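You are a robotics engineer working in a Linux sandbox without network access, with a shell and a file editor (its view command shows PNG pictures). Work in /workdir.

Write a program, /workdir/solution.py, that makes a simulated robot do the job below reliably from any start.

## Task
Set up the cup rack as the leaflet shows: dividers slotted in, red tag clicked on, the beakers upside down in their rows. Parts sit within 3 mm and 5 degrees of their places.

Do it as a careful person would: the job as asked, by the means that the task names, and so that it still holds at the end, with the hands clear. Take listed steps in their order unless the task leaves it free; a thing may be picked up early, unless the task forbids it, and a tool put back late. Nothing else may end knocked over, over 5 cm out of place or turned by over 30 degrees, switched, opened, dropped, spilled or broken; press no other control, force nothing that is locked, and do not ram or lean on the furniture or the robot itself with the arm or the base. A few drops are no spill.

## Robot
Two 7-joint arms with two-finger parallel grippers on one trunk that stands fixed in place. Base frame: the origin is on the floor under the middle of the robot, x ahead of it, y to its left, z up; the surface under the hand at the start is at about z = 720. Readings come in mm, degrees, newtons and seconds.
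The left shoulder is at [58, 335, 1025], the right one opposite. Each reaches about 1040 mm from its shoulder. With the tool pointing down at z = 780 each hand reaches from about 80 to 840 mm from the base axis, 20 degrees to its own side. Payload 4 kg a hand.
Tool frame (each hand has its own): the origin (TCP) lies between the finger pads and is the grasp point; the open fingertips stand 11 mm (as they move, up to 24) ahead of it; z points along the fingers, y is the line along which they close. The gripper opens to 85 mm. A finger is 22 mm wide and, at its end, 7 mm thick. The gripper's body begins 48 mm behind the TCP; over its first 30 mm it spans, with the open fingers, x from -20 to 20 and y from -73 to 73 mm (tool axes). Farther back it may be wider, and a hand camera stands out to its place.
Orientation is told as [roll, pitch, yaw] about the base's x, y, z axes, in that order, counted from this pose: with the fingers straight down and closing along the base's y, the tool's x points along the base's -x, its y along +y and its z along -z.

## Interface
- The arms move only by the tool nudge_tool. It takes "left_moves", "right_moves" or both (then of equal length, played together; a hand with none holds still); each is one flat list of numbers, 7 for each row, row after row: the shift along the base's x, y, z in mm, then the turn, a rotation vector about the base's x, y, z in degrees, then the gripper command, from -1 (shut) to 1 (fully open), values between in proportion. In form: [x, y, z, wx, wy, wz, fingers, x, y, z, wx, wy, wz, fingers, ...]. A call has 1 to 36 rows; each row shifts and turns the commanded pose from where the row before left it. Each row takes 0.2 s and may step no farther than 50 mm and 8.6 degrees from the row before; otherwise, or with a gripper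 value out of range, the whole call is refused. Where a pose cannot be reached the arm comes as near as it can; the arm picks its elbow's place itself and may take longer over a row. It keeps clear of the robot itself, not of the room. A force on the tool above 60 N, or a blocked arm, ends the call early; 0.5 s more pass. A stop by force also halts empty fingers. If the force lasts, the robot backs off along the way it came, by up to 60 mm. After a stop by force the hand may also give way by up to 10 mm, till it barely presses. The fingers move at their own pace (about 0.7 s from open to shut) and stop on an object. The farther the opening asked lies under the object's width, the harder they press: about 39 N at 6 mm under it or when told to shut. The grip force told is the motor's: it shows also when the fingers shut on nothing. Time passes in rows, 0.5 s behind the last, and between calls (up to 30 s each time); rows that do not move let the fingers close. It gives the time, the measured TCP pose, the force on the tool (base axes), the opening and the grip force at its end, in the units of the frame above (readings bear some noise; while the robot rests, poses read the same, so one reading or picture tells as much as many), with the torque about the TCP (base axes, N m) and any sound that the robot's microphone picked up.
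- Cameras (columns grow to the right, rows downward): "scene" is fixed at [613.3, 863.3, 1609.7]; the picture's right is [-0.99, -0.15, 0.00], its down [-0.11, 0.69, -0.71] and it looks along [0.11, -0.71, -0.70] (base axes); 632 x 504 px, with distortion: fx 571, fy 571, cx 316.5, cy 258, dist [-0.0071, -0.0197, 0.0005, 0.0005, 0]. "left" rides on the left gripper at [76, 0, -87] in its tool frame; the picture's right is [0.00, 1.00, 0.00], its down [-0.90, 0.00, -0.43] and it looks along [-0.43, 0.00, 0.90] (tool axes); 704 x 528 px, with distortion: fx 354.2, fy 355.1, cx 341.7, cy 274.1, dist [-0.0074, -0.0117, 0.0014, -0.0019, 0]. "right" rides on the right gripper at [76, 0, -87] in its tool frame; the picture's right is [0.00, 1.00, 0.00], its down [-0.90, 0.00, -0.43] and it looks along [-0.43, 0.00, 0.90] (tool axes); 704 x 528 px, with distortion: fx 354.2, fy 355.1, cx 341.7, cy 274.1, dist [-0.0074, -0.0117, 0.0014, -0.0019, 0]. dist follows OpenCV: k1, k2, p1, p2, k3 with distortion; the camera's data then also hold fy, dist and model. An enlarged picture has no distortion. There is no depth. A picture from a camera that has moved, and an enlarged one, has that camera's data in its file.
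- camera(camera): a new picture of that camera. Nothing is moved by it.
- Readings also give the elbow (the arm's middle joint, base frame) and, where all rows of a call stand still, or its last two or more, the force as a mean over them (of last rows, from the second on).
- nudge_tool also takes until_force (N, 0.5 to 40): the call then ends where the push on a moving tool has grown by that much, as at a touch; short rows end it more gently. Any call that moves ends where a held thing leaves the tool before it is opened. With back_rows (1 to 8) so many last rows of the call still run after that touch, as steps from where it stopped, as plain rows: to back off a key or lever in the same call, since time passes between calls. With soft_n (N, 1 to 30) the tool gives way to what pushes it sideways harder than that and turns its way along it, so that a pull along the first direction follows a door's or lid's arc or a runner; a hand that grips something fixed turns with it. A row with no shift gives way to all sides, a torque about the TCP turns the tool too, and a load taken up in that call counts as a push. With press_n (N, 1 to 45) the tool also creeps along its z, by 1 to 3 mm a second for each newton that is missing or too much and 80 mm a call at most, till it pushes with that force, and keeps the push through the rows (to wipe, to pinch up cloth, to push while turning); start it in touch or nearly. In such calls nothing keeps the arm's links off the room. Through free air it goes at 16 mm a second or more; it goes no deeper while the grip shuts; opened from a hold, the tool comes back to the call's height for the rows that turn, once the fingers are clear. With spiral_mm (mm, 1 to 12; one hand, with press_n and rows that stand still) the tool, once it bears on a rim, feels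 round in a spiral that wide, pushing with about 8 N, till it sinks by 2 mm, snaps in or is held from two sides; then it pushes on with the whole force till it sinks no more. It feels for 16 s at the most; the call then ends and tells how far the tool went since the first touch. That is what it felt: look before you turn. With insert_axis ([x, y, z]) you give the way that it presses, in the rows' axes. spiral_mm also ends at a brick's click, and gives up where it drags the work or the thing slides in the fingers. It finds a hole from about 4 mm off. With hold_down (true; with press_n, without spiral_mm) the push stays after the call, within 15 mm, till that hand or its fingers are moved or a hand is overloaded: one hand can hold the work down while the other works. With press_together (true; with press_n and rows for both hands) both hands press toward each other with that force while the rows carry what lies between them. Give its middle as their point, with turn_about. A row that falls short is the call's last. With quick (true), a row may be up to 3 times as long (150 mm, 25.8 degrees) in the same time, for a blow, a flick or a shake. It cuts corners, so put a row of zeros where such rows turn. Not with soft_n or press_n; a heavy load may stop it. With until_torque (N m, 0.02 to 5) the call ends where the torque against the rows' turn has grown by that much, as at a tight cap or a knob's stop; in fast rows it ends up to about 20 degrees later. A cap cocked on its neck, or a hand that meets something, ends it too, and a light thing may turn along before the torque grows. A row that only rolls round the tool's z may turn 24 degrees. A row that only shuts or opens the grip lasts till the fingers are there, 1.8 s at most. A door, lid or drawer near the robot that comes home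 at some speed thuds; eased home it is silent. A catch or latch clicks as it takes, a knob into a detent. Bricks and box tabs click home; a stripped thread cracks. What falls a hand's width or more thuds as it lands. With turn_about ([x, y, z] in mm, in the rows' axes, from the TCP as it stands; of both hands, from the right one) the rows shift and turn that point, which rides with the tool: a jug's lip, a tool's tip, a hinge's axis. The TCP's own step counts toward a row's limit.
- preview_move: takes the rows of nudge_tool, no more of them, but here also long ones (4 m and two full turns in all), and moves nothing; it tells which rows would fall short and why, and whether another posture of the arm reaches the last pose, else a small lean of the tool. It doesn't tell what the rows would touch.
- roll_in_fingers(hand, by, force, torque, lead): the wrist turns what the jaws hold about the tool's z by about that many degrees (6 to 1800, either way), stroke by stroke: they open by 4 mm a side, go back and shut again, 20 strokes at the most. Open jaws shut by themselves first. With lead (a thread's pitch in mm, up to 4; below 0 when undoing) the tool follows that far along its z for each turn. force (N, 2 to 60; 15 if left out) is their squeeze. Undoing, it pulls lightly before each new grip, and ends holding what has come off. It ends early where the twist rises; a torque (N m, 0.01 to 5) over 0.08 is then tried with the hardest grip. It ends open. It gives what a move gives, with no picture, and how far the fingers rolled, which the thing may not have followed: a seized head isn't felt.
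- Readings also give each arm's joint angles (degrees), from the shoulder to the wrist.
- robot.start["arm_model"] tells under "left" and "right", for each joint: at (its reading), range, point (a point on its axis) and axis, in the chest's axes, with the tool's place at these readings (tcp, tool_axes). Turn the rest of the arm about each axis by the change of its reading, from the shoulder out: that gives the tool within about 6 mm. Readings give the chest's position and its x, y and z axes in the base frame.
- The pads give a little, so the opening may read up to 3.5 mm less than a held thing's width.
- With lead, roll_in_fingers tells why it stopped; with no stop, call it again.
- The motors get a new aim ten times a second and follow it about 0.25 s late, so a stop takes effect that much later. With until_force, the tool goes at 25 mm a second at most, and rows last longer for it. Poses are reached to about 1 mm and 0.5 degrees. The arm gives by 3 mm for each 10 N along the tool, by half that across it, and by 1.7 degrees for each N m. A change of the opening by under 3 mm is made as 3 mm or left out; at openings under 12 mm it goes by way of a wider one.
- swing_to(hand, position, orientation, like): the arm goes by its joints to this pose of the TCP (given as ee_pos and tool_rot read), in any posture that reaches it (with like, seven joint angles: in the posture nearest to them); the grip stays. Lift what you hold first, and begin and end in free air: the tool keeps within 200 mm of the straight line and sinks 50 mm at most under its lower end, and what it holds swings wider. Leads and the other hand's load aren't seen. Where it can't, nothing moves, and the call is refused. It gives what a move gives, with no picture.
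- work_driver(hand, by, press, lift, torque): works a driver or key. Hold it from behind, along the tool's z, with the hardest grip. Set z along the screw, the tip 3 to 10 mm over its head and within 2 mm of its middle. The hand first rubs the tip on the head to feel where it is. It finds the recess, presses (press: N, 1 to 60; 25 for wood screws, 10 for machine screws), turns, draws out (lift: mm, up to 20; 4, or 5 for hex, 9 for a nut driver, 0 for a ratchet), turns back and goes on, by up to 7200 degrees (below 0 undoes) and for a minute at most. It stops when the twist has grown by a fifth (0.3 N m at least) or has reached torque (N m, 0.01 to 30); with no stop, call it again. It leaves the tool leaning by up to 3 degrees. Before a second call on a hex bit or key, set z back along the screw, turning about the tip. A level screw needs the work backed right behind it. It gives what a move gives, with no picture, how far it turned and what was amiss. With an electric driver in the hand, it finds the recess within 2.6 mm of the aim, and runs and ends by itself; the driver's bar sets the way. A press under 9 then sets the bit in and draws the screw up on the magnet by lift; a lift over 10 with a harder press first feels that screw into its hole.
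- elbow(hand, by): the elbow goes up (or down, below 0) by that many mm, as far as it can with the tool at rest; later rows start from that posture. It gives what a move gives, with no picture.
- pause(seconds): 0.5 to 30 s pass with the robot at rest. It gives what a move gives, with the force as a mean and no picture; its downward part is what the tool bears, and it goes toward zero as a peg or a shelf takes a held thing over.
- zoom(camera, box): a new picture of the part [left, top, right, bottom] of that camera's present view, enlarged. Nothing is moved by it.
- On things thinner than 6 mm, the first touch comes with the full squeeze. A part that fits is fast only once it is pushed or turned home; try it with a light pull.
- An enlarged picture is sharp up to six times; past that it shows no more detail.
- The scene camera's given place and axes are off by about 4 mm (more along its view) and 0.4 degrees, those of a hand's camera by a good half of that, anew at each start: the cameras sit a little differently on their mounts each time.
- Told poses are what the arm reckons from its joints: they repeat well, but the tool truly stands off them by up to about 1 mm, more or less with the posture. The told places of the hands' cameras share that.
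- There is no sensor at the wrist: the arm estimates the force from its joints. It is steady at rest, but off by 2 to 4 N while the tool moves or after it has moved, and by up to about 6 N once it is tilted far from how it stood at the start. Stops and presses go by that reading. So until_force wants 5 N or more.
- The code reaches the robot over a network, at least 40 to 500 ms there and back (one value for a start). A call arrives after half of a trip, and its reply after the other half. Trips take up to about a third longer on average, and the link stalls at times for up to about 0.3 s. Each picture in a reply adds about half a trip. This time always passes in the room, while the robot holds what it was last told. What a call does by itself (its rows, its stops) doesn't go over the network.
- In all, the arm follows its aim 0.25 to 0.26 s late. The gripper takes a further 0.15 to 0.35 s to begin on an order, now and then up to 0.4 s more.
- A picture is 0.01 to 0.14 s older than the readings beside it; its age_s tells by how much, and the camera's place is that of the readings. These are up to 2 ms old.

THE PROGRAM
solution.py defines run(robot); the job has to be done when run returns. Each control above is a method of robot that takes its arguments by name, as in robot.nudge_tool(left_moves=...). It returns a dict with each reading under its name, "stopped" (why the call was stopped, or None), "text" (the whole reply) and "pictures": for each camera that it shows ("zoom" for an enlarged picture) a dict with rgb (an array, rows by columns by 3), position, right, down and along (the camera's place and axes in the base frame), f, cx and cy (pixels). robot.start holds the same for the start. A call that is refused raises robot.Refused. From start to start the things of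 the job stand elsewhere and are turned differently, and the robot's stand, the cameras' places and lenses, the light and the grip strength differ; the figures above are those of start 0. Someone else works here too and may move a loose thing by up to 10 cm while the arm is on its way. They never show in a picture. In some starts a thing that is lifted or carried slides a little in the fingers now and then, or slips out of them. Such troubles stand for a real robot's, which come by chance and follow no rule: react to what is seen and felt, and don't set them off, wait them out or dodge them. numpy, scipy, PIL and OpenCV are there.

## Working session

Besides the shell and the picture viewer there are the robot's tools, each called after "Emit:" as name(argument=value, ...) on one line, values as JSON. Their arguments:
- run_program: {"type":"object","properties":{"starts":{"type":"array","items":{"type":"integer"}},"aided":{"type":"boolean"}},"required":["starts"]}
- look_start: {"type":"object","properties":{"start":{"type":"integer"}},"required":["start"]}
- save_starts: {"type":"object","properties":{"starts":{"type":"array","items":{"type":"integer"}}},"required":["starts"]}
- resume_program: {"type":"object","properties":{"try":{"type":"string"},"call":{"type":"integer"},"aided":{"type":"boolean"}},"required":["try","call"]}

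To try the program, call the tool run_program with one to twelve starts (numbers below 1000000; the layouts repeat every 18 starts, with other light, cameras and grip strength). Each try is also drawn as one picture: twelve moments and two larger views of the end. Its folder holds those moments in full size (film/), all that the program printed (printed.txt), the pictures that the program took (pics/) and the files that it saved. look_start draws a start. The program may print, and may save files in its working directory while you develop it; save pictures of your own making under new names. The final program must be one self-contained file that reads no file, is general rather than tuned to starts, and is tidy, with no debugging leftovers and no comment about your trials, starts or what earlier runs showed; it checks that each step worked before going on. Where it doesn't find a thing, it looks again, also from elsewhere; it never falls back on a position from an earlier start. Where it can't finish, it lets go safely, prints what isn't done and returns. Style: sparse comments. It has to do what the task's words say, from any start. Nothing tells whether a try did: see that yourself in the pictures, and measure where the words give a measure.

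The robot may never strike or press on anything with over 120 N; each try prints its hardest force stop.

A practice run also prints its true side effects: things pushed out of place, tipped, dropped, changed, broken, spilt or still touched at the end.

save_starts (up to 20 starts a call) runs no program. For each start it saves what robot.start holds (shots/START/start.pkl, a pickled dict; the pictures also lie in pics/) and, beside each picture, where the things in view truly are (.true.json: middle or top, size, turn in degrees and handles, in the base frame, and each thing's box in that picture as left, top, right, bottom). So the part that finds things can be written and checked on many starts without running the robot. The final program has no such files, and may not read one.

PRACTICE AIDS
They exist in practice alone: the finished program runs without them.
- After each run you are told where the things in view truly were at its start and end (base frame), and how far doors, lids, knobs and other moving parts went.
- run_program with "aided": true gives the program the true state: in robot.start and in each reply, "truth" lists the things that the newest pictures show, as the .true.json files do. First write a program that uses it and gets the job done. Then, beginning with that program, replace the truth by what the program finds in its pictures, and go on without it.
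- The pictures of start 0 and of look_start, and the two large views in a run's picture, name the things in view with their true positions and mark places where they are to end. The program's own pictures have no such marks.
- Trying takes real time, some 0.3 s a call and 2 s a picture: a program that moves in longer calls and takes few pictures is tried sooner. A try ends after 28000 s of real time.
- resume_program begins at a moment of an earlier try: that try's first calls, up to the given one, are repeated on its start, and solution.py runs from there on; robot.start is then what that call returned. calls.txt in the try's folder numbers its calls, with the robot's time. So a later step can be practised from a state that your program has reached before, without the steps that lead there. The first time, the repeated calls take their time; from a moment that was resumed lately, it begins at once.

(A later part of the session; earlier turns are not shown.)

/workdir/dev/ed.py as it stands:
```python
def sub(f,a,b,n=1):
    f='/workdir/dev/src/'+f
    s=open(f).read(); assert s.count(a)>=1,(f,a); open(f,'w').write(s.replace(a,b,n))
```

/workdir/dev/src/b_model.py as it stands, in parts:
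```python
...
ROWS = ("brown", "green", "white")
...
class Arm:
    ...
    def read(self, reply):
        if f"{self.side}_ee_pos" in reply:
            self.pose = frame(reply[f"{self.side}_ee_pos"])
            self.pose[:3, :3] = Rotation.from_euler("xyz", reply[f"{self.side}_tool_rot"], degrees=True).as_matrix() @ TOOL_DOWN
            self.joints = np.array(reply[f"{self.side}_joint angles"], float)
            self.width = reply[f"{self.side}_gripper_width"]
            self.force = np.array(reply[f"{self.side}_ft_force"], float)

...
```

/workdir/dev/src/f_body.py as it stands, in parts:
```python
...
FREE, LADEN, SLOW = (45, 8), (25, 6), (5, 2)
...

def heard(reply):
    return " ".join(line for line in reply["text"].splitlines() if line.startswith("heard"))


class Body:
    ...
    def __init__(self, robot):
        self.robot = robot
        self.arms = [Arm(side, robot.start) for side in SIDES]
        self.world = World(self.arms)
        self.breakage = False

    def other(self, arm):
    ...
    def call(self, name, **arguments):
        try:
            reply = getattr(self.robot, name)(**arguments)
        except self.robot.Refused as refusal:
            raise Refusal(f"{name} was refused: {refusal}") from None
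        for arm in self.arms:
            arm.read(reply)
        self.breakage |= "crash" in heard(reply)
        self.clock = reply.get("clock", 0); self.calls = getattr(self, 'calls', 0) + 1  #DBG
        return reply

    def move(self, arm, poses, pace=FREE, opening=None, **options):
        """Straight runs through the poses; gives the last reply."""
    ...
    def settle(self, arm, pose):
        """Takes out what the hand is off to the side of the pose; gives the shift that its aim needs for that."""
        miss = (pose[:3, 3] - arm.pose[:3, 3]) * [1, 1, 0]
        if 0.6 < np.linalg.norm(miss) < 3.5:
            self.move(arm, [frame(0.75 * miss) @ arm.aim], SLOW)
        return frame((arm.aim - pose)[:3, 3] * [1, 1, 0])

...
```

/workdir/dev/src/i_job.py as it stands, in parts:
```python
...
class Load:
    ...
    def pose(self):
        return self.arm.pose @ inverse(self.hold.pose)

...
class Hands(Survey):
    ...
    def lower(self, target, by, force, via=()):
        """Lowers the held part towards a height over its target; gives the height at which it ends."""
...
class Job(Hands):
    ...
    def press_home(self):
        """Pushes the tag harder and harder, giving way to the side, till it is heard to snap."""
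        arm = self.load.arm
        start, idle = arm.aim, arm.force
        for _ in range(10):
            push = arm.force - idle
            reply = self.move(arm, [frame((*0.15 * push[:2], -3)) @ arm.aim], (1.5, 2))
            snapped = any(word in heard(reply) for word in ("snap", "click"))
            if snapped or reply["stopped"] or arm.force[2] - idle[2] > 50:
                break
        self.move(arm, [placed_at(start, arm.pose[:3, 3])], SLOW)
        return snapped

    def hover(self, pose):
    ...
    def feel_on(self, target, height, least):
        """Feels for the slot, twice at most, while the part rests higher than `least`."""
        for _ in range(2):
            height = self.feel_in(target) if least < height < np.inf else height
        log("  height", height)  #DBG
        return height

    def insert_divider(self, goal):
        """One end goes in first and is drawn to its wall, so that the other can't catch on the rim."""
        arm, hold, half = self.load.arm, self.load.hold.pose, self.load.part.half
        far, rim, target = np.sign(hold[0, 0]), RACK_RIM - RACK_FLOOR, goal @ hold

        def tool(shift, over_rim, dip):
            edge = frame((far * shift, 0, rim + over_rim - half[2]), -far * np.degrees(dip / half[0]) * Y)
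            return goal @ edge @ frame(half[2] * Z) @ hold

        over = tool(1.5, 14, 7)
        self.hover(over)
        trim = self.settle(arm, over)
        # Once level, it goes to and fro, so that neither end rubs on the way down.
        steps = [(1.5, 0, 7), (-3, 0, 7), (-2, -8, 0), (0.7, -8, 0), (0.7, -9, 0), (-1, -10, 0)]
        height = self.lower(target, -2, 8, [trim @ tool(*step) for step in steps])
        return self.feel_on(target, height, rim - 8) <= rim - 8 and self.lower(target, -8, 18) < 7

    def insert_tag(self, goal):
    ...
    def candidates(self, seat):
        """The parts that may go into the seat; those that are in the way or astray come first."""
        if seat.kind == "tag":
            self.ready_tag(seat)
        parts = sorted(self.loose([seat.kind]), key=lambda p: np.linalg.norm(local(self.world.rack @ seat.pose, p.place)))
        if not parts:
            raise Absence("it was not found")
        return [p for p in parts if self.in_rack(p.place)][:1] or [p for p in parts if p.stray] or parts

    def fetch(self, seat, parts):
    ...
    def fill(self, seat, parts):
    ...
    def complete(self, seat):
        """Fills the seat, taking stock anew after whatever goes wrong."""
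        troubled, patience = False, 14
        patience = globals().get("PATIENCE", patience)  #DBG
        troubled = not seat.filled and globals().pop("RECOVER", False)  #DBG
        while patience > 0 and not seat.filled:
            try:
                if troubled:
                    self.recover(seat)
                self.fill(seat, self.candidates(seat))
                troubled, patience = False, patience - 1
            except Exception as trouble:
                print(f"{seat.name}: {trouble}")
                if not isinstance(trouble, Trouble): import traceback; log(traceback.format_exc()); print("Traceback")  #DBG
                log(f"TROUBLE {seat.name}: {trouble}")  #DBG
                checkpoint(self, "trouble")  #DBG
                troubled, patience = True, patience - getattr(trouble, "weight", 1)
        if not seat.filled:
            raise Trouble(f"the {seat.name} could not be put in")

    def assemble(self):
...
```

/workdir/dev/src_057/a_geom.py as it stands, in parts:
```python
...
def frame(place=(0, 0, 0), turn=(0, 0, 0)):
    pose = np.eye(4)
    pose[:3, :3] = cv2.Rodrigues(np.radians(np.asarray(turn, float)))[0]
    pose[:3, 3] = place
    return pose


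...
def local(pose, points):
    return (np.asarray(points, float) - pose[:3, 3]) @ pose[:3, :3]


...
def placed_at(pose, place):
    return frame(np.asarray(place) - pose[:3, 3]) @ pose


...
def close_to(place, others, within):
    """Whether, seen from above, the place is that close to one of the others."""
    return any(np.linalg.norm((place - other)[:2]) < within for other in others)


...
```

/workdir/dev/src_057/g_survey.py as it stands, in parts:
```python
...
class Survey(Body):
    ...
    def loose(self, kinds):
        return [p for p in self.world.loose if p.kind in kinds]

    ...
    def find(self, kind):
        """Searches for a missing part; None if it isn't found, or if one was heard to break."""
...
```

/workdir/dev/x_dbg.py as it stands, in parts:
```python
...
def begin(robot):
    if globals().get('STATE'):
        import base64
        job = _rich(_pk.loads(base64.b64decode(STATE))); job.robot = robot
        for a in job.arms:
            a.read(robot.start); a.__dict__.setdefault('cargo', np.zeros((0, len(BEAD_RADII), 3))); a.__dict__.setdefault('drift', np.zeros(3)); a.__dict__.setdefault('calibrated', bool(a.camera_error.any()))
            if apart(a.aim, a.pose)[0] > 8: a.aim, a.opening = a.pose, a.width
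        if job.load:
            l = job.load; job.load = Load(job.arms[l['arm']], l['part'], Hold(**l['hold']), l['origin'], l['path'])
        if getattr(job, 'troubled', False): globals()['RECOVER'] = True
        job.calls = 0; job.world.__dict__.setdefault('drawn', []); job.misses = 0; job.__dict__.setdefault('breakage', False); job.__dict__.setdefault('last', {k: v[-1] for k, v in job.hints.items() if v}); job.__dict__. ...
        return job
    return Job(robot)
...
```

```bash
cd /workdir && python3 - <<'E'
exec(open('dev/ed.py').read())
sub('f_body.py','''def heard(reply):
    return " ".join(line for line in reply["text"].splitlines() if line.startswith("heard"))
''','''def heard(reply, *sounds):
    return any(sound in line for line in reply["text"].splitlines() if line.startswith("heard") for sound in sounds)
''')
sub('f_body.py','''        self.breakage = False
''','''        self.breakage = self.snapped = False
''')
sub('f_body.py','''        self.breakage |= "crash" in heard(reply)
''','''        self.breakage |= heard(reply, "crash")
        self.snapped = (self.snapped or heard(reply, "snap", "click")) and not heard(reply, "pop")
''')
sub('i_job.py','''        for _ in range(10):
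            push = arm.force - idle
            reply = self.move(arm, [frame((*0.15 * push[:2], -3)) @ arm.aim], (1.5, 2))
            snapped = any(word in heard(reply) for word in ("snap", "click"))
            if snapped or reply["stopped"] or arm.force[2] - idle[2] > 50:
                break
        self.move(arm, [placed_at(start, arm.pose[:3, 3])], SLOW)
        return snapped
''','''        for _ in range(20):
            push = arm.force - idle
            if self.snapped or push[2] > 45 or self.move(arm, [frame((*0.15 * push[:2], -3)) @ arm.aim], (1.5, 2))["stopped"]:
                break
        self.move(arm, [placed_at(start, arm.pose[:3, 3])], SLOW)
''')
sub('i_job.py','''        self.settle(arm, over)
        return self.feel_on(target, self.lower(target, -2, 8), 8) <= 8 and self.press_home()
''','''        self.settle(arm, over)
        self.snapped = False
        if self.feel_on(target, self.lower(target, -2, 8), 8) <= 8:
            self.press_home()
        return self.snapped
''')
sub('i_job.py','''        if seat.kind == "tag":
            return
        kinds = ROWS''','''        if seat.kind == "tag":
            tag = self.snapped and self.find("tag")
            if tag:
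                self.world.loose.remove(tag)
                seat.filled = close_to(local(self.world.rack, tag.place), [seat.pose[:3, 3]], 7)
            return
        kinds = ROWS''')
sub('i_job.py','''                self.fill(seat, self.candidates(seat))
''','''                if not seat.filled:
                    self.fill(seat, self.candidates(seat))
''')
sub('../x_dbg.py', "job.calls = 0; ", "job.calls = 0; job.__dict__.setdefault('snapped', False); ")
E
grep -n "heard(" dev/src/*.py | cut -c1-160; sed -n 76,80p dev/src/a_geom.py; n=$(grep -n "heard: pop" runs/060_start439/log.txt | head -1 | cut -d: -f1); sed -n "$((n-25)),$((n+75))p" runs/060_start439/log.txt | cut -c1-200
```

```text
dev/src/f_body.py:28:def heard(reply, *sounds):
dev/src/f_body.py:51:        self.breakage |= heard(reply, "crash")
dev/src/f_body.py:52:        self.snapped = (self.snapped or heard(reply, "snap", "click")) and not heard(reply, "pop")
def close_to(place, others, within):
    """Whether, seen from above, the place is that close to one of the others."""
    return any(np.linalg.norm((place - other)[:2]) < within for other in others)


  #204 480.3 move left 6 rows to [ 460.2 -280.6  871.8] off [ 0.8  1.1 -0.4] 0.15 w 85.1 F [ 0.4 -0.3  0.4] q [  79.   58.   53.   69.  118.  -53. -140.]   
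  study tag [452.78, -391.65, 783.22] ypr [64.58, -81.76, 162.28] votes [0.72] [10.8] eye [ 476.1 -310.5  981.2]
  #206 485.2 move right 7 rows to [ 532.2 -475.8  903.4] off [-1.  -0.1 -1.3] 0.45 w 85.1 F [-0.6  2.3  0.1] q [-19.  39.  -4.  78.   4.  72.   5.]   
  study tag [451.29, -394.49, 774.11] ypr [-3.27, -84.96, 49.15] votes [0.62] [9.3] eye [ 619.1 -487.1  973.6]
     [450.34, -395.23, 771.56] ypr [45.65, 1.25, 0.03] ['1.00 2.7', '1.00 2.1', '1.00 -1.3', '1.00 -1.3']
  #208 492.4 move right 11 rows to [ 332.5 -512.3  878.7] off [-0.2  0.1 -0.5] 0.38 w 85.1 F [-0.2  2.9 -0.9] q [-53.  12.  -8. 136. -33.  22.  23.]   
  study tag [449.1, -394.0, 771.58] ypr [56.04, -85.7, -10.18] votes [0.56] [8.4] eye [ 348.9 -570.8  973.7]
     [449.31, -394.54, 770.83] ypr [46.11, 1.16, 0.19] ['1.00 2.5', '1.00 1.8', '1.00 -1.3', '1.00 -1.4']
  #210 506.3 move left 7 rows to [ 362.2 -306.3  865.4] off [ 0.5 -0.1 -0.6] 0.44 w 85.1 F [ 1.5 -0.7  0. ] q [ 77.  54.  40.  70. 120. -58. -98.]   
  study tag [449.6, -394.67, 772.65] ypr [-135.72, -0.32, -177.59] votes [0.65] [9.7] eye [ 344.9 -336.8  974. ]
     [449.91, -394.94, 769.9] ypr [45.57, 0.58, -0.27] ['1.00 2.9', '1.00 0.6', '1.00 -2.3', '1.00 -2.9']
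found tag [449.91, -394.94, 769.9] ypr [-134.43, -0.58, 0.27] stray mouth -108.95575857206879
effort inf
efforts [[10.9 12.8 17.5  inf  inf  inf  inf  inf  inf  inf 10.2 12.1]
 [16.4 18.   inf  inf  inf  inf  inf  inf  inf  inf 11.  13.2]
 [12.3 18.8  inf  inf  inf  inf  inf  inf  inf  inf 11.5 12.4]]
  #212 533.9 move left 16 rows to [ 435.9 -380.4  848.2] off [ 0.1  0.6 -0.9] 0.56 w 43.2 F [-1.3 -0.8  1.7] q [ 79.  62.  34.  54. 152. -41.  -7.]   
  #213 536.0 move right 7 rows to [ 285.1 -725.   980. ] off [-1.4 -0.1 -0.3] 0.49 w 85.1 F [-1.2  3.4 -2.1] q [-52.  17.  11. 100.  -4.  53.   5.]   
take tag left cost 22.4 [449.91, -394.94, 769.9] ypr [-134.43, -0.58, 0.27] -> [449.23, -395.28, 769.99] ypr [-134.7, -0.58, 0.27] share 1.00 hold [0.0, -19.88, 23.19] ypr [-90.0, 29.73, 180.0] 30.0
  #215 537.0 move left 1 rows to [ 435.3 -380.7  823.1] off [ 0.6  0.5 -0.9] 0.42 w 43.2 F [ 0.  -1.9  0.7] q [ 79.  64.  34.  54. 151. -39.  -7.]   
  #216 539.0 move left 7 rows to [ 435.1 -381.9  792. ] off [ 0.2  0.9 -0.7] 0.32 w 43.2 F [ 1.1 -1.4  2.3] q [ 79.  67.  33.  55. 149. -36.  -7.] {'until_force': 8}  
  #217 540.2 move left 1 rows to [ 435.1 -381.9  792. ] off [ 0.6  0.7 -0.9] 0.34 w 30.1 F [ 1.2 -1.1  1.8] q [ 79.  67.  33.  55. 149. -36.  -7.]   
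  gripped at 540.2
  #218 543.0 move left 11 rows to [ 435.2 -381.   843.1] off [ 1.2  0.1 -1.5] 0.16 w 30.1 F [ 1.7 -0.9 -4.4] q [ 79.  63.  35.  53. 150. -42.  -7.] {'until_force': 25}  
  #219 544.1 move left 2 rows to [ 435.2 -381.   876.4] off [ 1.1  0.3 -0.8] 0.55 w 30.1 F [ 1.2 -0.4 -5.3] q [ 79.  61.  36.  51. 150. -46.  -7.]   
  #220 549.9 move left 26 rows to [ 539.5 -234.7  842.8] off [-0.5  0.9 -0.2] 0.28 w 30.7 F [ 0.8 -2.1  0.7] q [ 34.  66.  10.  64.  99. -67. -57.]   heard: pop
  #221 553.6 move left 4 rows to [ 538.7 -236.5  770.4] off [-0.3  0.8 -0.6] 0.22 w 30.7 F [ 1.5 -2.3 -0.4] q [ 33.  73.   9.  62.  96. -64. -52.] {'until_force': 10}  
  #222 555.5 move left 6 rows to [ 538.7 -236.5  743.4] off [-0.4  0.2  7.5] 0.18 w 30.7 F [ 1.7 -3.2  0.7] q [ 33.  75.   8.  61.  96. -64. -51.] {'until_force': 7} stopped in row 6 (left hand): the 
  #223 556.7 move left 1 rows to [ 538.3 -236.3  750.9] off [ 0.   0.1 -0.1] 0.14 w 43.2 F [ 2.  -3.3  0. ] q [ 33.  75.   8.  61.  96. -64. -51.]   
  #224 557.9 move left 3 rows to [ 538.3 -236.3  780.9] off [-0.3  0.3  0.2] 0.10 w 43.2 F [ 1.5 -2.9  0.2] q [ 33.  72.   9.  63.  96. -64. -53.]   
  #225 558.9 move left 2 rows to [ 538.3 -236.3  842.9] off [-0.7  0.3 -0.1] 0.21 w 43.2 F [ 0.3 -3.7 -0.1] q [ 34.  66.  10.  64.  99. -66. -57.]   
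  #226 562.5 move left 11 rows to [ 458.9 -130.   867.5] off [0.1 0.8 0.1] 0.49 w 85.1 F [-1.9  0.1  1.3] q [ 54.  35.   9. 110.  81.  -7. -80.]   
  study tag [533.41, -256.87, 729.55] ypr [168.89, 5.76, 82.83] votes [1.22] [18.3] eye [ 465.  -138.7  982.1]
  #228 568.4 move right 13 rows to [ 607.3 -268.3  885.4] off [-1.2 -1.5  0.7] 0.43 w 85.1 F [ 0.1  0.6 -1.6] q [ -1.  39. -12.  82.  10.  56.  -4.]   
  study tag [531.5, -254.15, 736.39] ypr [-7.26, -27.86, 63.55] votes [1.01] [15.1] eye [ 674.6 -255.5  975.1]
     [531.53, -256.55, 727.98] ypr [167.15, 4.95, 94.19] ['0.85 2.0', '0.82 -1.3', '0.83 -2.7', '0.84 -2.7']
found tag [531.53, -256.55, 726.0] ypr [166.97, 0.01, 90.01]  mouth -103.03475316782698
effort 11.46521157484004
efforts [[13.9 10.8 17.6  inf  inf  inf  inf  inf  inf  inf 11.5 12.1]
 [13.9 10.8 17.6  inf  inf  inf  inf  inf  inf  inf 11.5 12.1]
 [10.9 10.3  inf  inf  inf  inf  inf  inf  inf  inf 12.4 11.7]
 [11.2 12.4  inf  inf  inf  inf  inf  inf  inf  inf 13.  12.4]]
  #230 591.5 move right 11 rows to [ 349.4 -680.   980. ] off [-1.1  1.3  0. ] 0.54 w 85.1 F [-1.8  2.6  0.4] q [-45.  17.   7. 100.  -3.  54.   3.]   
  #231 594.4 move left 11 rows to [ 534.9 -242.   846.6] off [-0.4  0.1  0.4] 0.37 w 39.0 F [ 1.4 -1.7 -0.6] q [ 40.  60.  10.  59. 121. -58. -81.]   
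take tag left cost 11.5 [531.53, -256.55, 726.0] ypr [166.97, 0.01, 90.01] -> [532.95, -258.37, 726.27] ypr [166.29, 0.01, 90.01] share 0.99 hold [-0.0, 20.7, 14.88] ypr [90.0, 48.0, 180.0] 30
  #233 595.5 move left 2 rows to [ 536.5 -243.9  777. ] off [-0.1  1.4  0.3] 0.26 w 39.0 F [-1.7  0.3  2.3] q [ 39.  67.   9.  58. 119. -55. -75.]   
  #234 597.5 move left 7 rows to [ 536.5 -245.   747. ] off [-0.   1.1  9.9] 0.44 w 39.0 F [ 0.9 -1.8 -0.5] q [ 39.  69.   9.  58. 118. -54. -74.] {'until_force': 8} stopped in row 7 (left hand): the 
TROUBLE red tag: the left hand did not arrive (stopped in row 7 (left hand): the force on the tool changed by as much as was asked; the commanded pose now lies on the row's line, as far along as the t
CHECKPOINT 234
  #235 598.7 move left 1 rows to [ 536.5 -243.9  756.9] off [-1.2  0.4 -1. ] 0.22 w 49.3 F [-1.   0.  -0.5] q [ 39.  69.   9.  58. 118. -54. -74.]   
  #236 600.1 move left 4 rows to [ 536.6 -243.8  846.9] off [-0.4 -0.2 -0.1] 0.34 w 49.3 F [ 0.5 -2.2 -0.6] q [ 40.  61.  12.  58. 120. -60. -81.]   
  #237 603.1 move right 8 rows to [ 526.1 -417.5 1035.4] off [-1.8 -0.7 -1.2] 0.55 w 85.1 F [-1.6  2.1 -1.6] q [-18.  14.  -9.  94.   3.  58.  -2.]   
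  rack [564.51, -416.97, 718.73] ypr [-135.0, -0.11, -0.1] share 0.61
  #239 618.8 move left 10 rows to [ 563.5 -199.9  871.8] off [ 0.4 -0.6  0.9] 0.29 w 85.1 F [ 0.6 -0.1 -0.1] q [  64.   54.   41.   68.  130.  -48. -144.]   
  study tag [532.95, -258.7, 730.19] ypr [77.05, 11.98, 97.19] votes [1.09] [16.3] eye [ 582.4 -228.9  982.6]
  #241 622.6 move left 7 rows to [ 341.3 -312.7  888.4] off [-0.1 -0.2  0.5] 0.46 w 85.1 F [0.6 0.2 0. ] q [  82.   60.   41.   44.  151.  -76. -140.]   
  study tag [532.38, -259.03, 726.07] ypr [75.83, 1.18, -90.44] votes [1.1] [16.5] eye [ 316.4 -383.8  975.3]
     [532.86, -258.71, 723.95] ypr [-13.92, 0.26, -90.28] ['1.00 3.1', '1.00 -2.6', '1.00 -2.6', '1.00 -2.7']
found tag [532.86, -258.71, 726.0] ypr [166.08, -0.0, 90.0]  mouth -103.91584604444935
effort inf
efforts [[17.2 17.8  inf  inf  inf  inf  inf  inf  inf  inf  inf 12.7]
 [17.1 17.7 18.3  inf  inf  inf  inf  inf  inf  inf  9.9 12.5]
 [18.  18.4 20.1  inf  inf  inf  inf  inf  inf  inf 10.8 13.7]
 [18.  18.3  inf  inf  inf  inf  inf  inf  inf  inf 11.4 14.6]]
  #243 646.0 move right 9 rows to [ 285.1 -725.   980. ] off [-0.8  0.6 -1.6] 0.38 w 85.1 F [-1.1  2.8 -2.2] q [-49.  17.  14. 101.  -6.  53.   6.]   
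  #244 651.5 move left 14 rows to [ 514.6 -254.2  847.3] off [0.5 0.4 0.7] 0.40 w 43.2 F [-0.1  2.1  0.7] q [ 68.  65.  40.  42. 151. -68. -30.]   
take tag left cost 21.0 [532.86, -258.71, 726.0] ypr [166.08, -0.0, 90.0] -> [531.88, -258.91, 725.82] ypr [166.03, -0.0, 90.0] share 1.00 hold [18.8, 23.62, 0.0] ypr [-15.0, 0.0, 90.0] 30.0
  #246 652.6 move left 2 rows to [ 513.6 -254.4  779.4] off [0.2 0.2 0.8] 0.23 w 43.2 F [ 1.8 -0.4  1.7] q [ 69.  70.  40.  46. 149. -61. -29.]   
  #247 654.4 move left 6 rows to [ 513.5 -254.5  749.4] off [0.6 0.2 1.2] 0.25 w 43.2 F [0.6 1.3 2. ] q [ 69.  72.  40.  46. 148. -58. -29.] {'until_force': 8}  
  #248 655.5 move left 1 rows to [ 513.5 -254.5  749.4] off [0.7 0.2 1.1] 0.25 w 30.1 F [0.6 1.3 2. ] q [ 69.  72.  40.  46. 148. -58. -29.]   
  gripped at 655.5
  #249 656.8 move left 3 rows to [ 513.6 -254.4  764.4] off [0.2 0.2 1.3] 0.25 w 30.1 F [0.8 1.  1.2] q [ 69.  71.  40.  46. 148. -60. -29.] {'until_force': 25}  
  #250 658.3 move left 4 rows to [ 513.6 -254.4  847.3] off [0.5 0.7 0.9] 0.30 w 30.1 F [0.6 0.4 0.3] q [ 68.  65.  40.  42. 151. -68. -30.]   
  #251 659.4 move left 2 rows to [ 503.9 -242.4  847.3] off [ 0.3 -0.2  1.4] 0.26 w 30.1 F [0.3 1.8 0.5] q [ 70.  62.  40.  49. 151. -65. -27.]   
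  #252 663.0 move left 4 rows to [ 504.5 -242.3  775.7] off [0.9 0.1 1.1] 0.10 w 30.1 F [0.6 0.  1.3] q [ 70.  68.  39.  52. 148. -57. -26.] {'until_force': 10}  
  #253 664.8 move left 6 rows to [ 504.5 -242.3  748.7] off [1.  0.1 1.9] 0.47 w 30.1 F [0.8 0.5 3.6] q [ 70.  70.  39.  53. 148. -55. -25.] {'until_force': 7}  
  #254 666.0 move left 1 rows to [ 504.5 -242.3  748.7] off [0.9 0.1 0.5] 0.47 w 42.9 F [0.4 0.4 1.6] q [ 70.  70.  39.  53. 148. -55. -25.]   
  #255 667.1 move left 3 rows to [ 504.5 -242.3  778.7] off [0.7 0.3 1. ] 0.47 w 42.9 F [1.2 0.2 0.5] q [ 70.  67.  40.  52. 148. -58. -25.]   
  #256 668.1 move left 2 rows to [ 504.5 -242.3  847.2] off [0.7 0.2 1.7] 0.48 w 42.9 F [ 0.6 -0.1 -0.1] q [ 70.  62.  40.  49. 151. -65. -26.]   
  #257 673.2 move left 19 rows to [510.6 -93.1 868.8] off [-0.4  1.3  0.2] 0.33 w 84.8 F [0.4 0.1 0.7] q [  69.   42.   46.  104.  100.  -35. -102.]   
  study tag [525.02, -244.49, 731.87] ypr [-13.58, -5.32, -85.11] votes [1.2] [17.9] eye [ 521.3 -109.4  981.9]
  #259 678.5 move right 10 rows to [ 492.1 -385.9  866.7] off [-2.6 -0.3 -1.4] 0.46 w 85.1 F [-0.5  0.6 -2.2] q [-39.  25. -26. 125. -20.  12.  48.]   
  study tag [522.5, -246.55, 727.87] ypr [76.28, 4.88, -89.09] votes [1.01] [15.1] eye [ 523.3 -383.8  974.2]
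     [523.79, -244.73, 729.08] ypr [-14.92, 0.84, -115.52] ['0.98 -2.6', '0.98 -2.7', '1.00 -2.8', '0.98 -3.2']
  #261 693.5 move right 12 rows to [ 598.9 -258.1  885.7] off [-2.   0.3 -1.1] 0.61 w 85.1 F [-0.5  2.3 -1.1] q [10. 37.  4. 85. -3. 54.  6.]   
  study tag [520.99, -245.71, 727.72] ypr [-13.21, 3.33, 80.88] votes [1.05] [15.8] eye [ 665.1 -241.3  973.7]
     [519.35, -245.44, 723.29] ypr [165.51, -2.2, 92.18] ['1.00 5.8', '1.00 -4.2', '1.00 -4.5', '1.00 -4.7']
found tag [519.35, -245.44, 726.0] ypr [165.56, -0.0, 90.0]  mouth -104.44316354231862
effort 11.551001766494187
efforts [[16.6 17.3 17.8  inf  inf  inf  inf  inf  inf  inf 11.5 17.8]
 [16.6 17.3 17.8  inf  inf  inf  inf  inf  inf  inf 11.6 17.8]
 [11.8 14.  19.7  inf  inf  inf  inf  inf  inf  inf 12.5 17.5]
 [12.2 16.5  inf  inf  inf  inf  inf  inf  inf  inf 13.1 18.1]]
  #263 724.5 move right 12 rows to [ 349.4 -680.   980. ] off [-0.5  1.1 -0.4] 0.32 w 85.1 F [-1.2  1.  -2.2] q [-30.  17.  26. 101. -10.  54.  10.]   
  #264 727.0 move left 9 rows to [ 522.3 -234.1  847.4] off [ 0.3  1.2 -0.6] 0.28 w 38.7 F [ 0.9 -0.3  0.3] q [ 51.  61.  34.  59. 110. -68. -81.]   
take tag left cost 11.6 [519.35, -245.44, 726.0] ypr [165.56, -0.0, 90.0] -> [523.8, -248.1, 726.31] ypr [165.1, -0.0, 90.0] share 1.00 hold [-0.0, 21.47, 11.76] ypr [90.0, 55.0, 180.0] 30
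  #266 728.3 move left 2 rows to [ 526.8 -236.7  777.8] off [0.5 1.1 0. ] 0.39 w 38.7 F [ 0.5 -0.8  0.9] q [ 50.  68.  31.  59. 107. -64. -76.]   
  #267 730.3 move left 7 rows to [ 526.5 -237.6  747.8] off [ 0.3  0.8 -0.2] 0.35 w 38.7 F [ 0.9 -0.6  0.9] q [ 50.  70.  30.  58. 106. -62. -74.] {'until_force': 8}  
  #268 731.4 move left 1 rows to [ 526.5 -237.6  747.8] off [0.3 0.9 0.1] 0.39 w 30.1 F [ 1.  -0.4  0.9] q [ 50.  70.  30.  58. 106. -62. -74.]   
  gripped at 731.4
  #269 732.8 move left 4 rows to [ 526.8 -236.7  762.8] off [-0.4  0.8  0.6] 0.35 w 30.1 F [ 2.2 -1.1 -0.9] q [ 50.  69.  31.  59. 107. -63. -75.] {'until_force': 25}  
```

```bash
cd /workdir && grep -n "  rack\|TROUBLE" runs/060_start439/log.txt | sed -n 20,50p | cut -c1-140; grep -n "def fit_rack" -A62 dev/src/d_find.py; python3 dev/mont.py /tmp/m.png 2 1.0 runs/060_start439/fit_189.jpg runs/060_start439/fit_238.jpg; ls runs/060_start439/fit_2[3-9]*
```

```text
151:  rack [585.5, -444.34, 719.55] ypr [-135.22, 0.01, 0.12] share 0.79
203:  rack [583.17, -442.82, 718.69] ypr [-135.53, -0.18, -0.23] share 0.78
204:  rack [583.16, -444.38, 713.9] ypr [-135.79, 0.06, 0.32] share 0.91
223:  rack [583.84, -443.34, 718.79] ypr [-135.42, -0.2, -0.23] share 0.78
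224:  rack [583.66, -445.34, 714.84] ypr [-135.7, 0.08, 0.38] share 0.89
244:  rack [587.8, -442.71, 712.93] ypr [-135.8, -0.24, -0.84] share 0.30
245:TROUBLE red tag: the rack is no longer where it was
249:TROUBLE red tag: the left hand did not arrive (stopped in row 9 (left hand): the held thing left the tool; the commanded pose is now the
255:  rack [577.13, -426.53, 718.67] ypr [-134.64, -0.16, -0.16] share 0.62
326:TROUBLE red tag: the left hand did not arrive (stopped in row 7 (left hand): the force on the tool changed by as much as was asked; the 
331:  rack [564.51, -416.97, 718.73] ypr [-135.0, -0.11, -0.1] share 0.61
385:  rack [558.95, -414.96, 721.03] ypr [-135.83, -0.47, -0.85] share 0.38
386:TROUBLE red tag: the rack is no longer where it was
396:  rack [564.04, -417.28, 718.81] ypr [-135.02, -0.18, -0.12] share 0.63
421:  rack [577.63, -405.38, 720.03] ypr [-133.76, 0.59, -0.22] share 0.39
422:TROUBLE red tag: the rack is no longer where it was
433:  rack [564.64, -416.98, 718.61] ypr [-135.03, -0.11, -0.15] share 0.62
457:  rack [578.25, -405.32, 719.95] ypr [-133.96, 0.54, -0.19] share 0.42
458:TROUBLE red tag: the rack is no longer where it was
468:  rack [564.25, -416.92, 718.39] ypr [-135.02, -0.16, -0.17] share 0.62
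492:  rack [565.7, -401.52, 722.82] ypr [-134.43, 0.12, -1.01] share 0.45
493:TROUBLE red tag: the rack is no longer where it was
504:  rack [564.41, -417.29, 718.72] ypr [-135.02, -0.14, -0.11] share 0.62
528:  rack [564.68, -401.03, 723.15] ypr [-134.47, 0.02, -1.26] share 0.40
529:TROUBLE red tag: the rack is no longer where it was
540:  rack [564.29, -417.16, 718.57] ypr [-135.07, -0.17, -0.22] share 0.62
590:  rack [560.3, -417.38, 720.43] ypr [-135.44, -0.35, -0.64] share 0.36
591:TROUBLE red tag: the rack is no longer where it was
601:  rack [564.05, -417.37, 718.72] ypr [-135.01, -0.17, -0.12] share 0.63
626:  rack [562.28, -417.29, 720.05] ypr [-135.62, -0.45, -0.55] share 0.35
627:TROUBLE red tag: the rack is no longer where it was
52:def fit_rack(view, pose, screens=(), landmarks=()):
53-    def sight(at):
54-        solids = rack_solids(at)[:-1] + list(screens)
55-        own = [e.only(view.shows(apply(at, e.points + 0.6 * Z), solids, 0)) for e in (RIM_EDGES, MESH_EDGES, LEDGE_EDGES)]
56-        return [(view, edges) for edges in own + list(landmarks)]
57-    return fit(sight, pose, (5, 5, 3, 0.3, 0.3, 2), (4, 2.5, 1.5, 1))
58-
59-
60-def find_rack(view):
61-    """The rack by the mesh of its floor, then by its rim; None where it is not in the view."""
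62-    below = view.on_level([view.middle], TABLE + RACK_FLOOR)[0]
63-    image, _ = view.flat("log", frame(below), (300, 300), 1.5)
64-    spectrum = abs(np.fft.fft2((image - image.mean()) * np.outer(*map(np.hanning, image.shape)), (1024, 1024)))
65-    yaws = np.arange(0, 90, 0.25)
66-
67-    def strength(angles):
68-        ring = np.array([np.cos(np.radians(angles)), np.sin(np.radians(angles))]) * 1024 * 1.5 / MESH.mean()
69-        return np.max([ndimage.map_coordinates(spectrum, ring * k % 1024, order=1) for k in np.arange(0.97, 1.03, 0.004)], 0)
70-
71-    yaw = yaws[np.argmax(strength(yaws) * strength(yaws + 90))]
72-    image, points = view.flat("log", frame(below, yaw * Z), (360, 360), 1.5)
73-    wave = np.exp(2j * np.pi * np.arange(len(image)) * 1.5 / MESH.mean())
74-    image = image - ndimage.gaussian_filter(image, 4)
75-    mesh = np.minimum(*[abs(ndimage.gaussian_filter(image * w, 5)) for w in (wave[:, None], wave[None])])
76-    tries = []
77-    for quarter, size in enumerate((RACK_HALF, RACK_HALF[::-1])):
78-        cover = ndimage.uniform_filter(np.sqrt(mesh), ((size - RACK_WALL) * 2 / 1.5).astype(int), mode="constant")
79-        middle = points[np.unravel_index(cover.argmax(), cover.shape)] - RACK_FLOOR * Z
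80-        guess = frame(middle, (yaw + 90 * quarter) * Z)
81-        if guess[:2, 1] @ middle[:2] < 0:
82-            guess = guess @ frame(turn=180 * Z)
83-        poses = [guess @ frame(d) for d in grid(np.arange(-30, 31, 2), np.arange(-30, 31, 2), [0])]
84-        rim = RIM_EDGES.only(view.shows(apply(guess, RIM_EDGES.points)))
85-        if len(rim.points) > 200:
86-            tries.append(fit_rack(view, poses[np.argmax(contrast(view, rim, poses))]))
87-    pose, share = max(tries, key=lambda t: t[1], default=(None, 0))
88-    return pose if share > 0.6 else None
89-
90-
91-def fit_tray(view, pose, screens):
92-    def sight(at):
93-        return [(view, TRAY_EDGES.only(view.shows(apply(at, TRAY_EDGES.points), screens)))]
94-    return fit(sight, pose, STANDING, (8, 5, 3, 2))
95-
96-
97-def outline(view, kind, pose):
98-    """The edges that bound a part in this view."""
99-    points = corners(kind)
100-    hull = points[ConvexHull(view.project(apply(pose, points))).vertices]
101-    eye, lines = local(pose, view.eye), []
102-    for a, b in zip(hull, np.roll(hull, -1, 0)):
103-        out = unit(np.cross(b - a, a - eye))
104-        if np.linalg.norm(b - a) > 2.5:
105-            lines.append((a + 0.6 * unit(b - a), b - 0.6 * unit(b - a), out * np.sign(out @ a)))
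106-    if kind in DIVIDERS:
107-        return edge_lines(lines, 0.7, OUTLINE[kind], 3.0)
108-    return edge_lines(lines, 1.0 if kind == "tag" else 2.5, OUTLINE[kind], 1.2 if kind == "white" else 2.5)
109-
110-
111-def ring_edges(colour):
112-    out = ring(48)
113-    return Edges(np.r_[out * RING[0], out * RING[1]] + 37 * Z, np.tile(np.cross(Z, out), (2, 1)), np.r_[-out, out], f"{colour} ring", 1.2)
114-
runs/060_start439/fit_232.jpg
runs/060_start439/fit_238.jpg
runs/060_start439/fit_240.jpg
runs/060_start439/fit_242.jpg
runs/060_start439/fit_245.jpg
runs/060_start439/fit_258.jpg
runs/060_start439/fit_260.jpg
runs/060_start439/fit_262.jpg
runs/060_start439/fit_265.jpg
runs/060_start439/fit_285.jpg
runs/060_start439/fit_287.jpg
runs/060_start439/fit_290.jpg
runs/060_start439/fit_293.jpg
```

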